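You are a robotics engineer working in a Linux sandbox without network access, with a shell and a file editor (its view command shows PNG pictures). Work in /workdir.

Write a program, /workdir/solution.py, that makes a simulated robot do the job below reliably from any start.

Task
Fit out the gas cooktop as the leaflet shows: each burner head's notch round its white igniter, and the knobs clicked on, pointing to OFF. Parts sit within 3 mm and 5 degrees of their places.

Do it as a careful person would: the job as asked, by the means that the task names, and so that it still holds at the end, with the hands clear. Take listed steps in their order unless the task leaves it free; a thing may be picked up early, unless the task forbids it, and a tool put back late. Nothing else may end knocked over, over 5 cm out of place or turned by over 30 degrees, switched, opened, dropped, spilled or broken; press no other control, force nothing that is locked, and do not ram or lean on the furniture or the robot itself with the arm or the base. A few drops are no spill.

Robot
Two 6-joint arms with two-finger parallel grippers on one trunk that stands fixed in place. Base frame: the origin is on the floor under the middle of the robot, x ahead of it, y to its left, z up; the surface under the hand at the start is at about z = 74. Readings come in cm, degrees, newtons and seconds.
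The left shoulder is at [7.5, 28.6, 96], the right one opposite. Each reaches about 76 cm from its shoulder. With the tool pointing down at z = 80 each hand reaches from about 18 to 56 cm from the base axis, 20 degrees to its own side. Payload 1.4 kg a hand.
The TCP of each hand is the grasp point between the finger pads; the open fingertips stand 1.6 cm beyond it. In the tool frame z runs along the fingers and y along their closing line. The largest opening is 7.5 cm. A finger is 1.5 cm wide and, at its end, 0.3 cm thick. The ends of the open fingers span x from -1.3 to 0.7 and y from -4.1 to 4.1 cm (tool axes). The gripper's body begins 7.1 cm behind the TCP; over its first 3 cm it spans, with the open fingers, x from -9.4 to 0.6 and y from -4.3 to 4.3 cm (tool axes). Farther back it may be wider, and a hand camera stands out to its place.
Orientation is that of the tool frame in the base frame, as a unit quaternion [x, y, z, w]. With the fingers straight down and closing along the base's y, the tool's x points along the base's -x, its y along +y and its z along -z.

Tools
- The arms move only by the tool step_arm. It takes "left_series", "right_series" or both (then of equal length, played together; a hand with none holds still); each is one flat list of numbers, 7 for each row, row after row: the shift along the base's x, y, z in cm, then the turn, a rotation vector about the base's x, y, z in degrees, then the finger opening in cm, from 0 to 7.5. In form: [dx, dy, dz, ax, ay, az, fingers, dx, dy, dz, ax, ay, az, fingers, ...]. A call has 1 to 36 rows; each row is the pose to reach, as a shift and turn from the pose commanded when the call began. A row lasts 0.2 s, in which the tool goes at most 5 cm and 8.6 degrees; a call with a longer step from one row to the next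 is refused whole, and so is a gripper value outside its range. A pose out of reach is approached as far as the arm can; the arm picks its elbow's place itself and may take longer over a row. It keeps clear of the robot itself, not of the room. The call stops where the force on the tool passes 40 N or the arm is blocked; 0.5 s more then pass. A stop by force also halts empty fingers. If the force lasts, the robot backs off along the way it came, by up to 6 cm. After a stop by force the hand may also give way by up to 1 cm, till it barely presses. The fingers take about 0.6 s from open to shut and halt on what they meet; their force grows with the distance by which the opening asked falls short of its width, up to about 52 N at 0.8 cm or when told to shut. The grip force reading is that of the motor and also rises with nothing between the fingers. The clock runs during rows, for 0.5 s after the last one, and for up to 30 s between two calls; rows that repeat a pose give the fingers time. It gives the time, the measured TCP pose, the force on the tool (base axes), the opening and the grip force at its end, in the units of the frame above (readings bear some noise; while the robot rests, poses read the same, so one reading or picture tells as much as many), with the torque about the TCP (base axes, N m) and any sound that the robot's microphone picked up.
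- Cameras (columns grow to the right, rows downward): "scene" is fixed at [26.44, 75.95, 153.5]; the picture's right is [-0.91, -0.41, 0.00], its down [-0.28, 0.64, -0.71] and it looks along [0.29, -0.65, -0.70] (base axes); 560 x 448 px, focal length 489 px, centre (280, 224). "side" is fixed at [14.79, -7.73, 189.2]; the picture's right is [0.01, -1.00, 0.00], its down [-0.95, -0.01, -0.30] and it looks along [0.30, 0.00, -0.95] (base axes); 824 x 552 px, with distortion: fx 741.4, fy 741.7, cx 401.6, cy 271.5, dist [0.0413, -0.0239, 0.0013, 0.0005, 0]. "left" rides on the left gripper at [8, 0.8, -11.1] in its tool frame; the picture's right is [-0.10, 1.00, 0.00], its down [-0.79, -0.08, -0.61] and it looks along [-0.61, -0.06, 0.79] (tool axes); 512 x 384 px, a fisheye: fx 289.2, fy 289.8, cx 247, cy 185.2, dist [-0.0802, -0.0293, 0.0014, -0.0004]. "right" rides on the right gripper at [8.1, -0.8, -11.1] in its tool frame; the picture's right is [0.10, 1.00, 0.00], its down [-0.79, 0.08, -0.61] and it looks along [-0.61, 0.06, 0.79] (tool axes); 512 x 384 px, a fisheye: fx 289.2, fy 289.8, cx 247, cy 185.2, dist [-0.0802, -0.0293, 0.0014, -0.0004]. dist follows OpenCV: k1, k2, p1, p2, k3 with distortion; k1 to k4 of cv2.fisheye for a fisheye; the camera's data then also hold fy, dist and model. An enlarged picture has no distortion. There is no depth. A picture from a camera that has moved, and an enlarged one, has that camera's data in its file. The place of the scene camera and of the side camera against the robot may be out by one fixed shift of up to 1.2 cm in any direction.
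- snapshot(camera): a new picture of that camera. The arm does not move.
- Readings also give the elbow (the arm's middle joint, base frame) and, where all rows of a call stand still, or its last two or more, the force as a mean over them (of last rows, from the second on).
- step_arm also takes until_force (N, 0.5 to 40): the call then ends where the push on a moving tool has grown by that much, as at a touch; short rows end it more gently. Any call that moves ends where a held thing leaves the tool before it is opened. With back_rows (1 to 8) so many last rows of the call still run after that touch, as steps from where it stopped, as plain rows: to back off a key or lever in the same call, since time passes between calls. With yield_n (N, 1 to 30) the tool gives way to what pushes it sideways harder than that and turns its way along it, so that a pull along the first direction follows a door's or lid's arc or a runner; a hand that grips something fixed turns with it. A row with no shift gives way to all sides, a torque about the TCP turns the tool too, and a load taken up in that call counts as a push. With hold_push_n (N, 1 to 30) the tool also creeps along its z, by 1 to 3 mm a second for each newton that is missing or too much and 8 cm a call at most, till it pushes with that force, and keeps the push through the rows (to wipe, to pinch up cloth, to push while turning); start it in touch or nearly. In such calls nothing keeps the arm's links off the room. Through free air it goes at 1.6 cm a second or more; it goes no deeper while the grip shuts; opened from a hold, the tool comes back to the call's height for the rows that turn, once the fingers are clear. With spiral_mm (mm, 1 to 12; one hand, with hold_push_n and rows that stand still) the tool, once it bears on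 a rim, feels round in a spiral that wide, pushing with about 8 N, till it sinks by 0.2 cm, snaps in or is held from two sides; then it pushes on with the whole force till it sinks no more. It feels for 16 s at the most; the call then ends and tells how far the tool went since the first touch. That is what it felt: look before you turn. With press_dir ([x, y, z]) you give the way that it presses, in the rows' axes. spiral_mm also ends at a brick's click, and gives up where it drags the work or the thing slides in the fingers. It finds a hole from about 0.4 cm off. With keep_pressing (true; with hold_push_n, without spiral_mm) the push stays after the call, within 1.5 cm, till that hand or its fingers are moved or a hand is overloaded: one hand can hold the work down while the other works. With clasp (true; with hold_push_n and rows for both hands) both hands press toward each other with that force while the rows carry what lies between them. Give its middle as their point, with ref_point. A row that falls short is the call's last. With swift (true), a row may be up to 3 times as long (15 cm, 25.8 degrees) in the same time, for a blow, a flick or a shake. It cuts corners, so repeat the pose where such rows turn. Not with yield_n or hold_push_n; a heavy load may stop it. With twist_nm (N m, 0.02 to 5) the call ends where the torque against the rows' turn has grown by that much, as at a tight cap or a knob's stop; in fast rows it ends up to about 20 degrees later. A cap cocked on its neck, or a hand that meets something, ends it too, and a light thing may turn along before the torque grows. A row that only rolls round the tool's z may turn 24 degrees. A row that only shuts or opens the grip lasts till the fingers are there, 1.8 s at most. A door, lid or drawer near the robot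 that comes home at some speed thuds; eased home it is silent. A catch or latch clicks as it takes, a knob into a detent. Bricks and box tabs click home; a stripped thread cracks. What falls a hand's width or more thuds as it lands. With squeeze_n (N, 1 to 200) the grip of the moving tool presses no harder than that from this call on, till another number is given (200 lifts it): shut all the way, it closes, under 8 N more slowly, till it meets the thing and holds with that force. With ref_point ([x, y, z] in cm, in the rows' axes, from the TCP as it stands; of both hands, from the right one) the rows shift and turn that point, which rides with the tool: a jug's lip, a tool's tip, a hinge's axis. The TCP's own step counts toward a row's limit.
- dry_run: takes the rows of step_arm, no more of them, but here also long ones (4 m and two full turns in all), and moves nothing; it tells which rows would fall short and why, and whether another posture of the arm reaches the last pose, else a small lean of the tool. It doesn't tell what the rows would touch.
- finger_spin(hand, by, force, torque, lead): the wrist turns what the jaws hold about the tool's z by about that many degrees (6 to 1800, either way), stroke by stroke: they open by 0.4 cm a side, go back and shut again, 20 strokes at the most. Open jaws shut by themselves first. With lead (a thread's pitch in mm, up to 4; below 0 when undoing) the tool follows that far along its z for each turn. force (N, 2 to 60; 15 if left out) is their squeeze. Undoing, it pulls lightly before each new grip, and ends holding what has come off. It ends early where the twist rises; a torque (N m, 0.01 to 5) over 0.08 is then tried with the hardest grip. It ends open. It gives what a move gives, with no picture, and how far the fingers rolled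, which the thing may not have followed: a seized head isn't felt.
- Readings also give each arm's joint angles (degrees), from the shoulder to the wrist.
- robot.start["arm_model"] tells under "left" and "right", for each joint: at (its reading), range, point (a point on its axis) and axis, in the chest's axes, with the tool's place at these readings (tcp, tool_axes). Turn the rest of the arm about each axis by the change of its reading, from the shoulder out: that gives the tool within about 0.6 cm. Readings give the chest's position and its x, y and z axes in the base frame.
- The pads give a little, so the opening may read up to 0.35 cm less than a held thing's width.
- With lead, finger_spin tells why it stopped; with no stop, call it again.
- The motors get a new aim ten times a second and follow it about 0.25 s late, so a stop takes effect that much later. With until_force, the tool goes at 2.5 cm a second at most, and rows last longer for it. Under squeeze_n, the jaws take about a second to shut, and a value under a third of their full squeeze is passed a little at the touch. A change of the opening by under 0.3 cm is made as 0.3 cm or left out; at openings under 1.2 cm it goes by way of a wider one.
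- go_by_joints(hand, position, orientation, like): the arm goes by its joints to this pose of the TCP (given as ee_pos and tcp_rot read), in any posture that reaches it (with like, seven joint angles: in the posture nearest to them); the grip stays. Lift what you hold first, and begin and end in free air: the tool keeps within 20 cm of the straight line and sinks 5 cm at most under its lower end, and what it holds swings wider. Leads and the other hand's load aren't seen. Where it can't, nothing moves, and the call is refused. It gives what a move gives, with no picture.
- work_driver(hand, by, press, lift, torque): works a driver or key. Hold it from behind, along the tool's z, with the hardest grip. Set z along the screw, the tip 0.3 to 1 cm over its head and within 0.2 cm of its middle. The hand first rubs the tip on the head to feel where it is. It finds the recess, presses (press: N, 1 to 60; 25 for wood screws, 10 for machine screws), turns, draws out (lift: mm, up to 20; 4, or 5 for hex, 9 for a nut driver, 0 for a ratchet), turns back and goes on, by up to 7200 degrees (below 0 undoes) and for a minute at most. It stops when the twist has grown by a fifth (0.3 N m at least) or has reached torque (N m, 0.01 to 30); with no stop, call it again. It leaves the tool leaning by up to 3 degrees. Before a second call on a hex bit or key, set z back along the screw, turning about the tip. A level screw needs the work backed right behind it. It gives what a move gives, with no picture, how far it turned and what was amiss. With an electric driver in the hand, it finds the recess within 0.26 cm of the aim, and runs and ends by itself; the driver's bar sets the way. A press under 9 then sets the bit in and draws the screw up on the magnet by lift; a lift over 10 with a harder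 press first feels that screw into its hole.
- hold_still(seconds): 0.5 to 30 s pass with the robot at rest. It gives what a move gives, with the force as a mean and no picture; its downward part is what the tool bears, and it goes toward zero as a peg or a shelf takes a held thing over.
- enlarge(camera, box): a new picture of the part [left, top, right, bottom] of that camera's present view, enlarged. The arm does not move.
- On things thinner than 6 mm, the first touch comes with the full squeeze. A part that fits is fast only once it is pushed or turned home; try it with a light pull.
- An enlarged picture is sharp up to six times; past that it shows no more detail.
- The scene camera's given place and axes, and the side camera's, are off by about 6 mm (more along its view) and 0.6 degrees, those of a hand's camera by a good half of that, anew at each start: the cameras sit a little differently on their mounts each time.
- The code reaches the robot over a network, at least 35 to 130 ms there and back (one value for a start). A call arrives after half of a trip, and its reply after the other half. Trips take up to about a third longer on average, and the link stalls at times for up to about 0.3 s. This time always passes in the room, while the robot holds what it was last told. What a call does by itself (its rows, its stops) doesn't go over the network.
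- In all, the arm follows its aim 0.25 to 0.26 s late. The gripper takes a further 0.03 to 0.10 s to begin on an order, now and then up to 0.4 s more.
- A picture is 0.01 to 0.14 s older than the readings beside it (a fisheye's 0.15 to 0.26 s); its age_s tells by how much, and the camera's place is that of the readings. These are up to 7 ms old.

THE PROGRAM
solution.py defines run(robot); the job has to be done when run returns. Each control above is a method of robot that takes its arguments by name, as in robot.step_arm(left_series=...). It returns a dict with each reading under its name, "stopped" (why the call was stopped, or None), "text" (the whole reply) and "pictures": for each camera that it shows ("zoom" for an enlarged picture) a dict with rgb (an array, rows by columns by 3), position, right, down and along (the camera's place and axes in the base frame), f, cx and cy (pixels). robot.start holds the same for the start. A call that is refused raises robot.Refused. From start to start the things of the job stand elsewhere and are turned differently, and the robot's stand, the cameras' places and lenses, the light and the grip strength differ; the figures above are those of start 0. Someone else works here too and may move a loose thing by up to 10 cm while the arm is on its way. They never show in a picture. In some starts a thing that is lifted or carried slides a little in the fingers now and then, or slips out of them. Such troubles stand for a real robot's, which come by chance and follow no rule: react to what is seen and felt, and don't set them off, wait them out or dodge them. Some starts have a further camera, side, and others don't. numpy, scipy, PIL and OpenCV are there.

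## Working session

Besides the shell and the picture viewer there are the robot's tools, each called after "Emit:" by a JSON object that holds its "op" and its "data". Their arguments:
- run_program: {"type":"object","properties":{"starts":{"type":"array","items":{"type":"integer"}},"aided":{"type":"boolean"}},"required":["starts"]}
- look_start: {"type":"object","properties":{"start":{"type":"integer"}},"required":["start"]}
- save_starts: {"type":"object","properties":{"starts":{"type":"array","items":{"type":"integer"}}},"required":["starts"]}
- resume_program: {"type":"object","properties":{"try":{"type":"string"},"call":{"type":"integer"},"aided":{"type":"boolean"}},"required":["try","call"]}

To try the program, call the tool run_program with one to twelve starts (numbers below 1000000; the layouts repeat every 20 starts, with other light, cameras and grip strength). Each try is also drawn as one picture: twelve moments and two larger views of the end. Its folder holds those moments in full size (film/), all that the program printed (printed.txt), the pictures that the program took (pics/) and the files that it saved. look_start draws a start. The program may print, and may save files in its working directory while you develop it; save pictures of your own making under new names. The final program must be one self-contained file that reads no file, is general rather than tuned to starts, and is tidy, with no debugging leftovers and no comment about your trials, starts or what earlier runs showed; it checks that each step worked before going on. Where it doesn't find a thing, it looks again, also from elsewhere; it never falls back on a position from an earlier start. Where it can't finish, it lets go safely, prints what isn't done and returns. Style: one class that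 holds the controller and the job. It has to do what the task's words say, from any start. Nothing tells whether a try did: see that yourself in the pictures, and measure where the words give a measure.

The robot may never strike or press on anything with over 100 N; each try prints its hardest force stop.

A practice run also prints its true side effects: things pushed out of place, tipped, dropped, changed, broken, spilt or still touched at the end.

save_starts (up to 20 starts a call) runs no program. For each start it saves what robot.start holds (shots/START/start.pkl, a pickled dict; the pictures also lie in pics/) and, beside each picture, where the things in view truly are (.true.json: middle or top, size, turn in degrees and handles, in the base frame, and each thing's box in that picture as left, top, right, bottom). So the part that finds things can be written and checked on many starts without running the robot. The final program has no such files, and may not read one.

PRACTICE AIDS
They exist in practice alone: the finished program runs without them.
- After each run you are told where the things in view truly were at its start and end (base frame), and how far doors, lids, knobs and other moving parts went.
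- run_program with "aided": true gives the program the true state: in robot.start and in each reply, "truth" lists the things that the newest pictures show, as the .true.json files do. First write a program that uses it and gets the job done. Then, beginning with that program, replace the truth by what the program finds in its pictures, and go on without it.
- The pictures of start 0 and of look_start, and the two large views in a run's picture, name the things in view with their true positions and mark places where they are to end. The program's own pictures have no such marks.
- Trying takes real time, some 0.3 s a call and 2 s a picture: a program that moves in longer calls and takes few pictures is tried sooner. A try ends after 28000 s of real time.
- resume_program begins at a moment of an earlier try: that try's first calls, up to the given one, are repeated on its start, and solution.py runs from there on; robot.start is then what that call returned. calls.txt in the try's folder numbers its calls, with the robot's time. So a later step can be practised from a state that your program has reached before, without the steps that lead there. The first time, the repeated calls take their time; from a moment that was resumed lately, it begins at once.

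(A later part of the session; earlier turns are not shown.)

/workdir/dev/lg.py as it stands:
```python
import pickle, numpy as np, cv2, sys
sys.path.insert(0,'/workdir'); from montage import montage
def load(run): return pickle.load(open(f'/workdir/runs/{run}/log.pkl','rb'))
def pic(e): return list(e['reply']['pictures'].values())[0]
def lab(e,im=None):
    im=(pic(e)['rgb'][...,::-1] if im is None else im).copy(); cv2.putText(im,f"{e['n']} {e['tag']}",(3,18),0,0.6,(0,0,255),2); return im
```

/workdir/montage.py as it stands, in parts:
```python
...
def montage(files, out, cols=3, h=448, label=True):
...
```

View /workdir/tmp/m1.png

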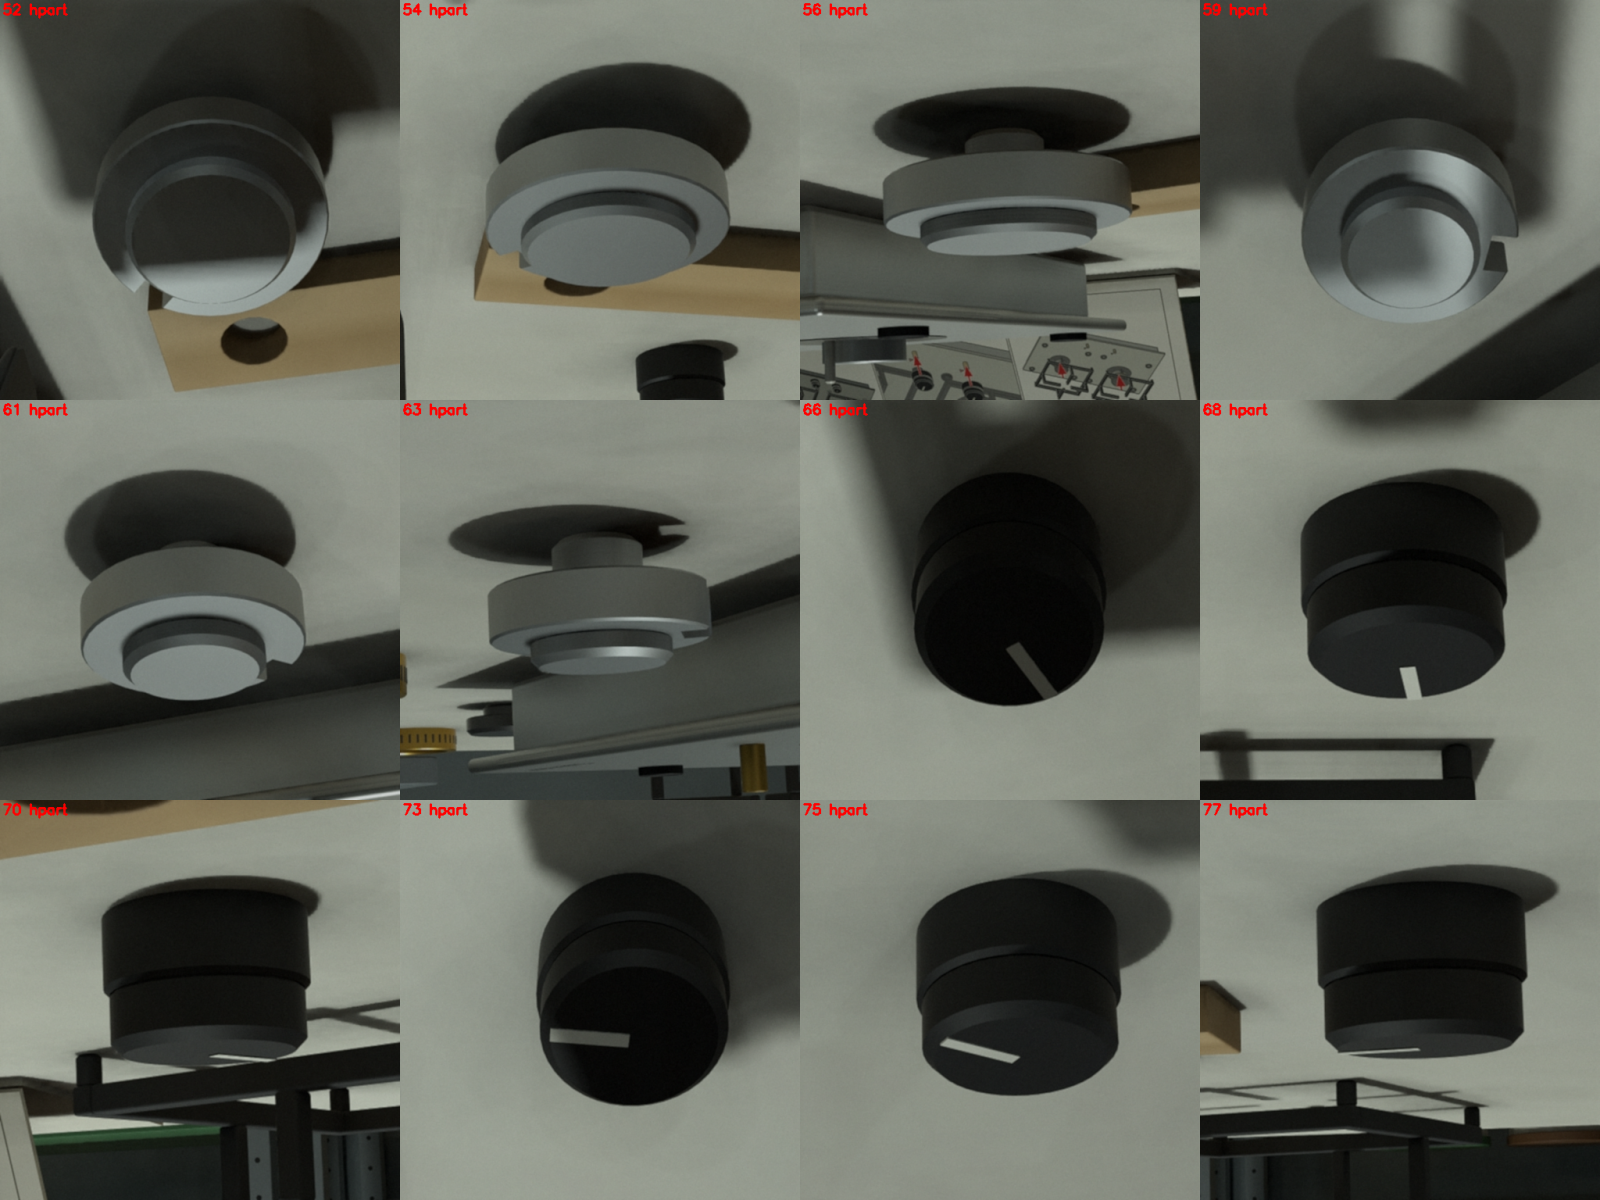

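View /workdir/tmp/m2.png

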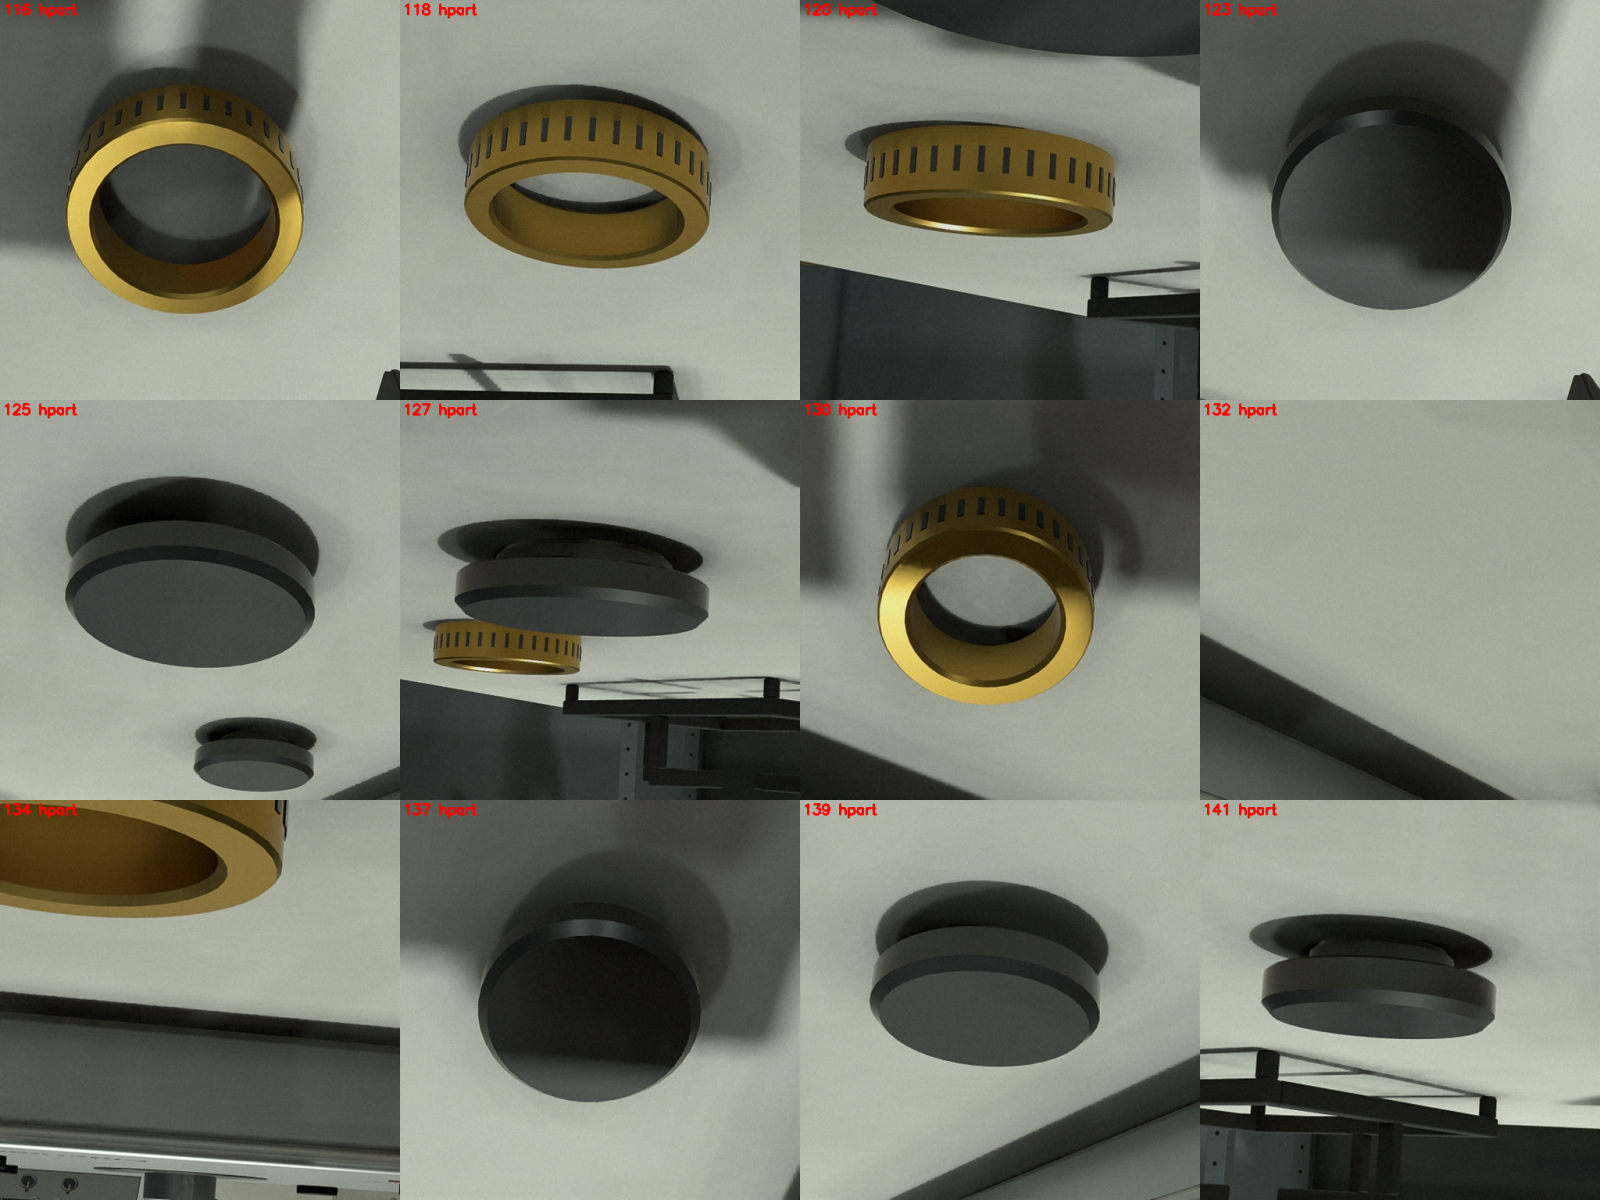

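View /workdir/tmp/m3.png

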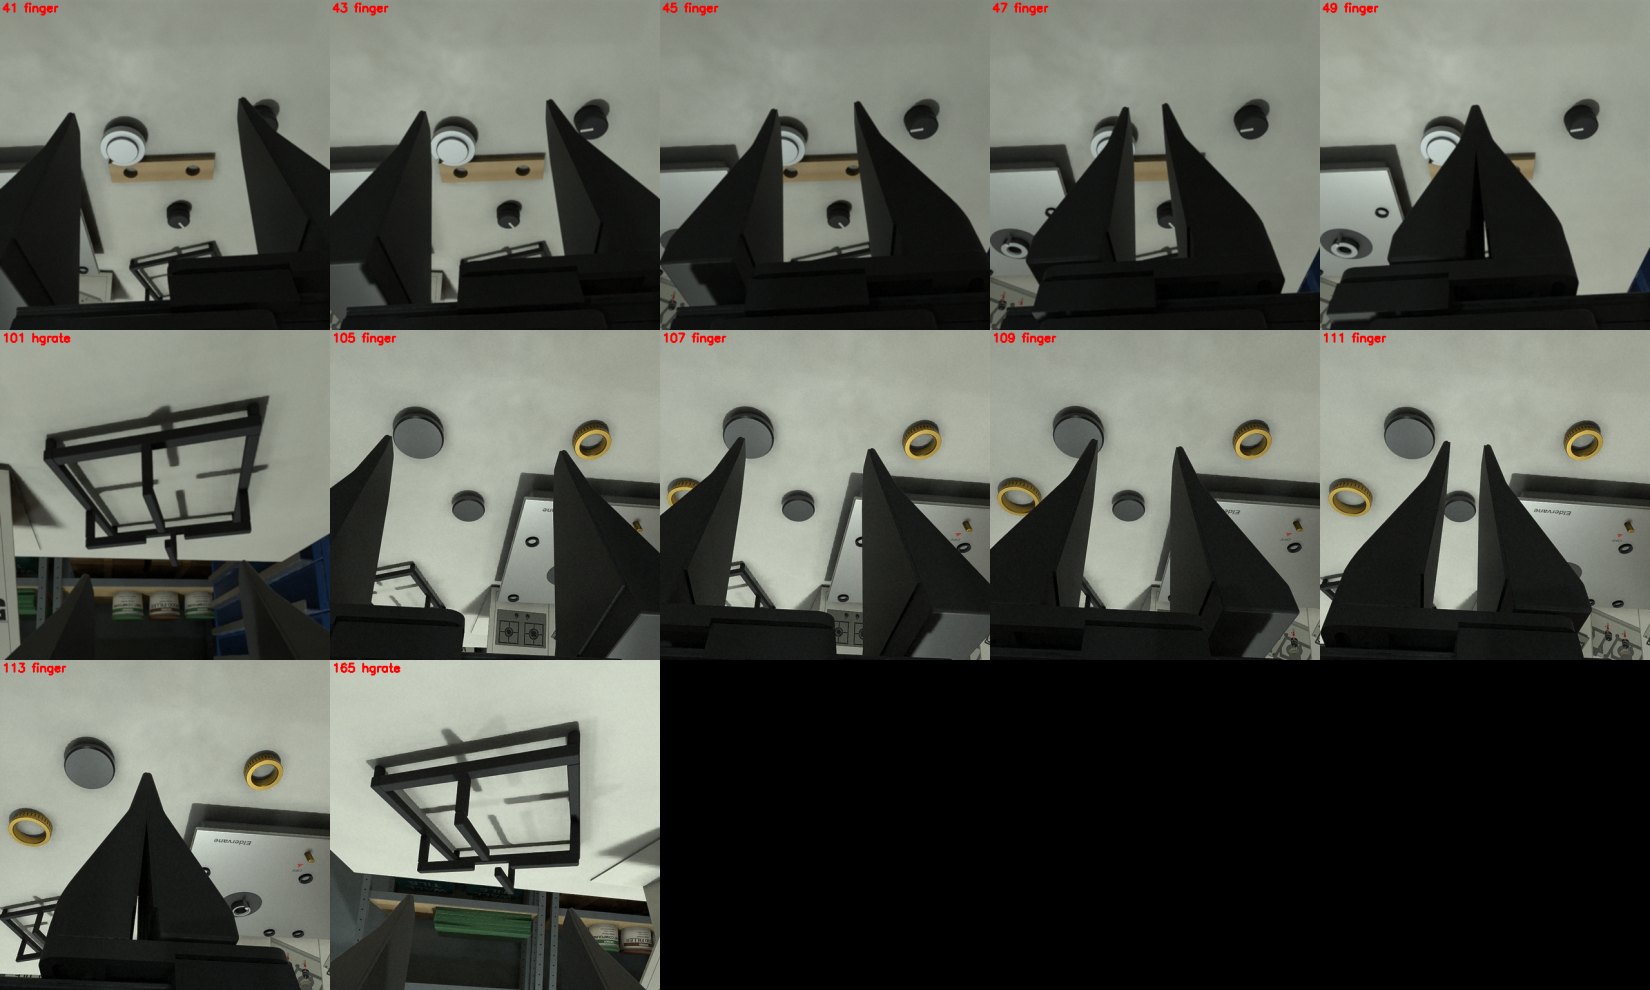

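```bash
cd /workdir; python3 -c "
import sys; sys.path.insert(0,'dev')
from lg import *
st,log=load('004_start0')
montage([lab(e) for e in log if e['tag'] in('htop',)][:12],'tmp/m1.png',4,400)
st,log=load('004_start11')
a=[lab(e) for e in log if e['cam'if 'cam' in e else 'tag']=='side' and (e['tag']=='top' or 'grate' in e.get('thing',{}).get('name',''))]
montage([a[1],a[2],a[3],a[5]],'tmp/m2.png',2,500)
print([ (e['n'],e['tag']) for e in log if e.get('cam')=='side'])
"
```

```text
[(21, 'snap'), (22, 'part'), (23, 'part'), (24, 'part'), (25, 'part'), (26, 'part'), (27, 'part'), (28, 'part'), (29, 'part'), (30, 'part'), (31, 'part'), (32, 'top'), (33, 'top'), (34, 'top'), (35, 'top'), (36, 'top'), (37, 'top'), (38, 'topall')]
```

View /workdir/tmp/m1.png

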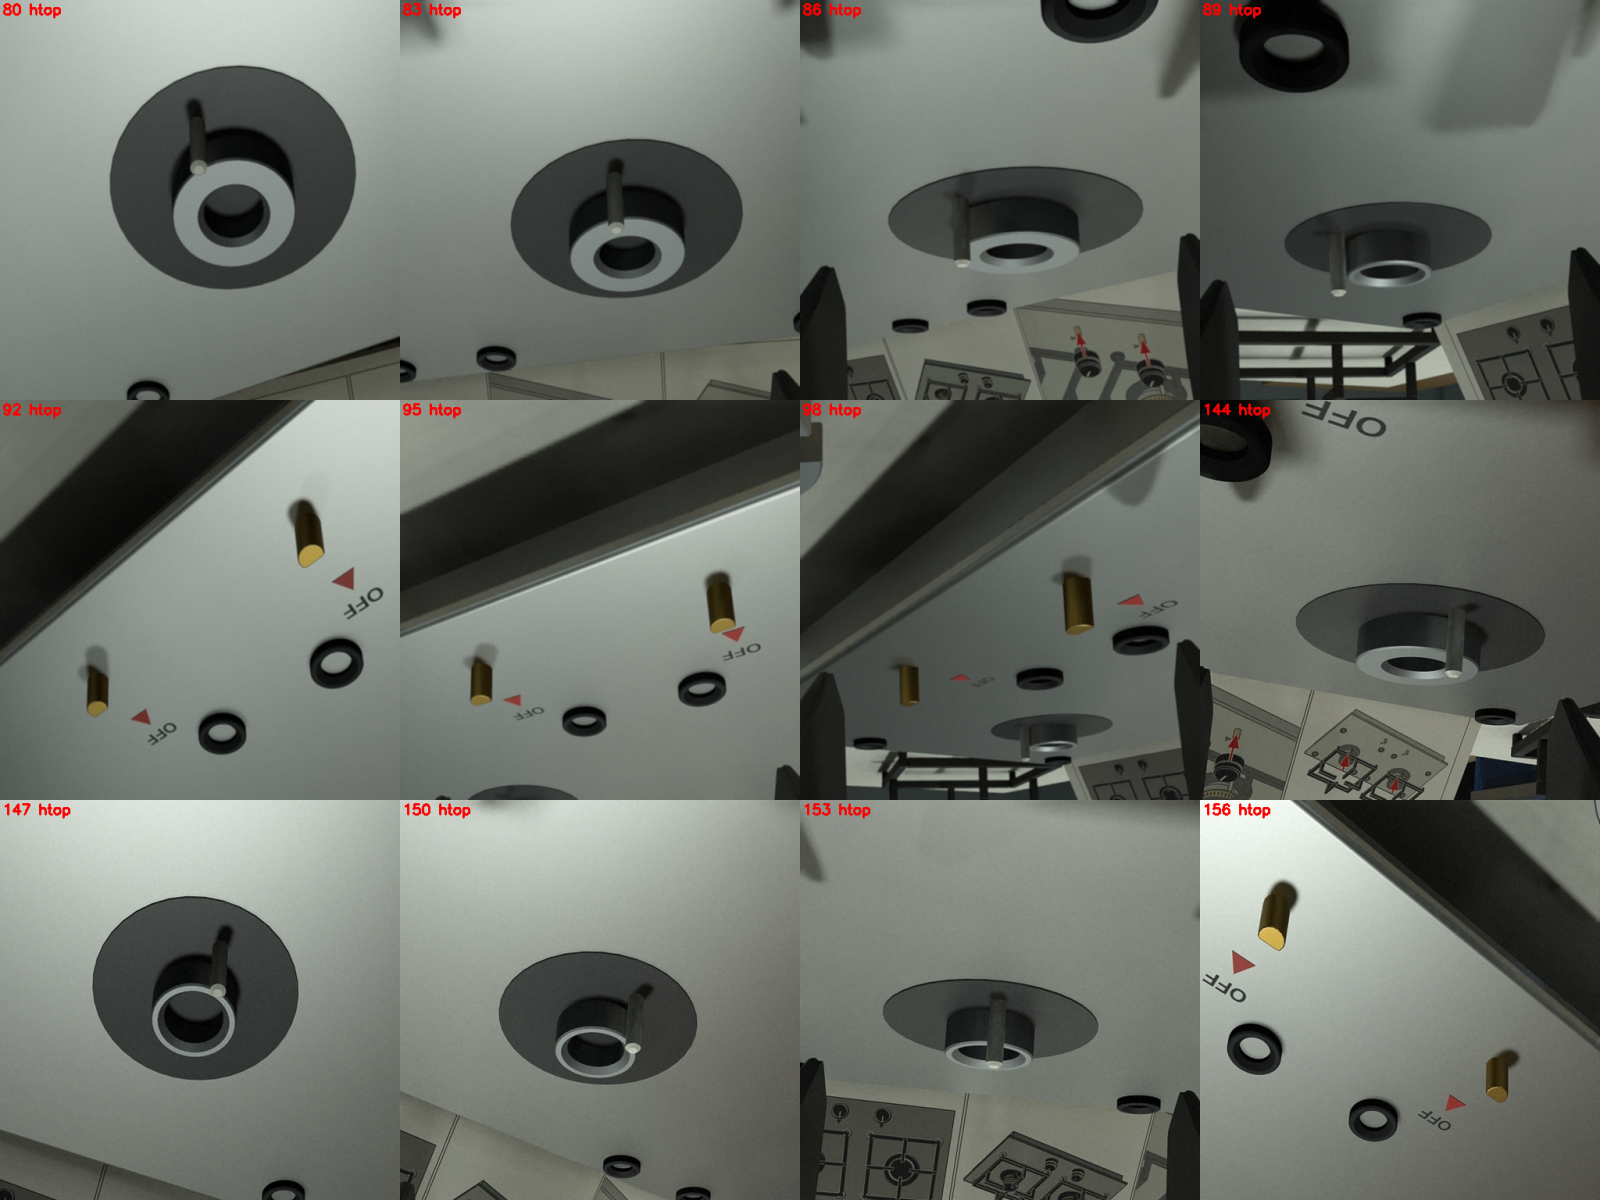

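View /workdir/tmp/m2.png

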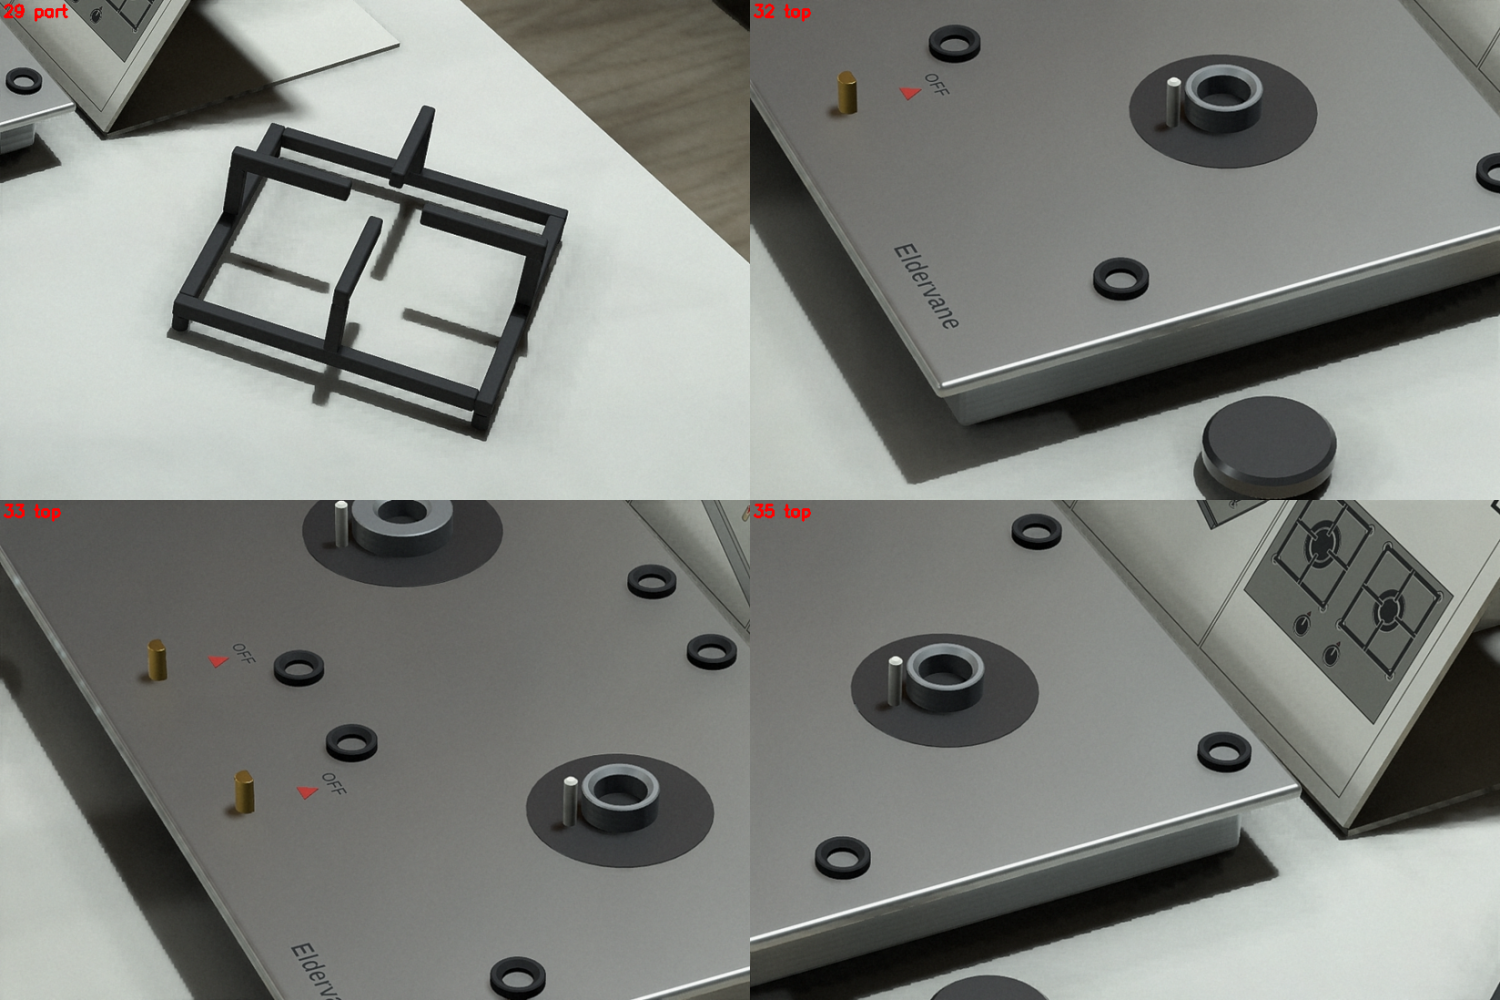

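```bash
cd /workdir; python3 -c "
import numpy as np
np.set_printoptions(precision=2,suppress=True)
C=np.array([14.79,-7.73,189.2]);r=np.array([0.0121,-0.9999,0]);d=np.array([-0.9535,-0.0116,-0.3011]);a=np.array([0.301,0.0037,-0.9536])
def bp(u,v,cx,z):
    v-=549
    ray=a+r*(u-cx)/2630.3+d*(v-483.5)/2630.3
    return C+ray*(z-C[2])/ray[2]
A=736.5;B=275.8+824
for n,u,v,cx,z in [('cup',251,603,A,77.3),('cup',568,609,A,77.3),('cup',680,611,A,77.3),('cup',226,901,A,77.3),('cup',555,908,A,77.3),('cup',671,910,A,77.3),('cup',1360,618,B,77.3),('cup',1363,917,B,77.3),
 ('discL l',314,755,A,77),('discL r',488,755,A,77),('discS l',1127,763,B,77),('discS r',1274,763,B,77),('sockL l',355,745,A,78.2),('sockL r',444,745,A,78.2),('holeL l',373,745,A,78.2),('holeL r',425,745,A,78.2),('sockS l',1171,755,B,78.2),('sockS r',1231,755,B,78.2),('ignL',393,791,A,79.2),('ignS',1202,789,B,79.2),('cup l',535,908,A,77.3),('cup r',577,908,A,77.3),
 ('stem',507,1003,A,78.7),('stem',711,1007,A,78.7),('tri top',511,953,A,77),('tri l',502,967,A,77),('tri r',520,967,A,77),('corner',201,573,A,77),('corner',160,1065,A,77),('corner',1414,591,B,77),('corner',1421,1083,B,77)]:
    print(n,bp(u,v,cx,z))
"
```

```text
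cup [71.02 15.8  77.3 ]
cup [70.89  0.88 77.3 ]
cup [70.85 -4.39 77.3 ]
cup [56.08 15.92 77.3 ]
cup [55.92  1.   77.3 ]
cup [55.89 -4.26 77.3 ]
cup [ 70.66 -19.26  77.3 ]
cup [ 55.73 -19.14  77.3 ]
discL l [63.43 12.42 77.  ]
discL r [63.53  4.37 77.  ]
discS l [63.28 -8.39 77.  ]
discS r [ 63.37 -15.19  77.  ]
sockL l [63.43 10.35 78.2 ]
sockL r [63.48  6.27 78.2 ]
holeL l [63.44  9.53 78.2 ]
holeL r [63.47  7.15 78.2 ]
sockS l [ 63.19 -10.4   78.2 ]
sockS r [ 63.22 -13.14  78.2 ]
ignL [60.76  8.35 79.2 ]
ignS [ 61.1  -11.78  79.2 ]
cup l [55.91  1.9  77.3 ]
cup r [55.94 -0.   77.3 ]
stem [50.91  2.86 78.7 ]
stem [50.84 -6.16 78.7 ]
tri top [53.85  2.93 77.  ]
tri l [53.17  3.31 77.  ]
tri r [53.18  2.5  77.  ]
corner [72.71 18.33 77.  ]
corner [48.38 18.37 77.  ]
corner [ 72.25 -21.87  77.  ]
corner [ 48.02 -21.6   77.  ]
```

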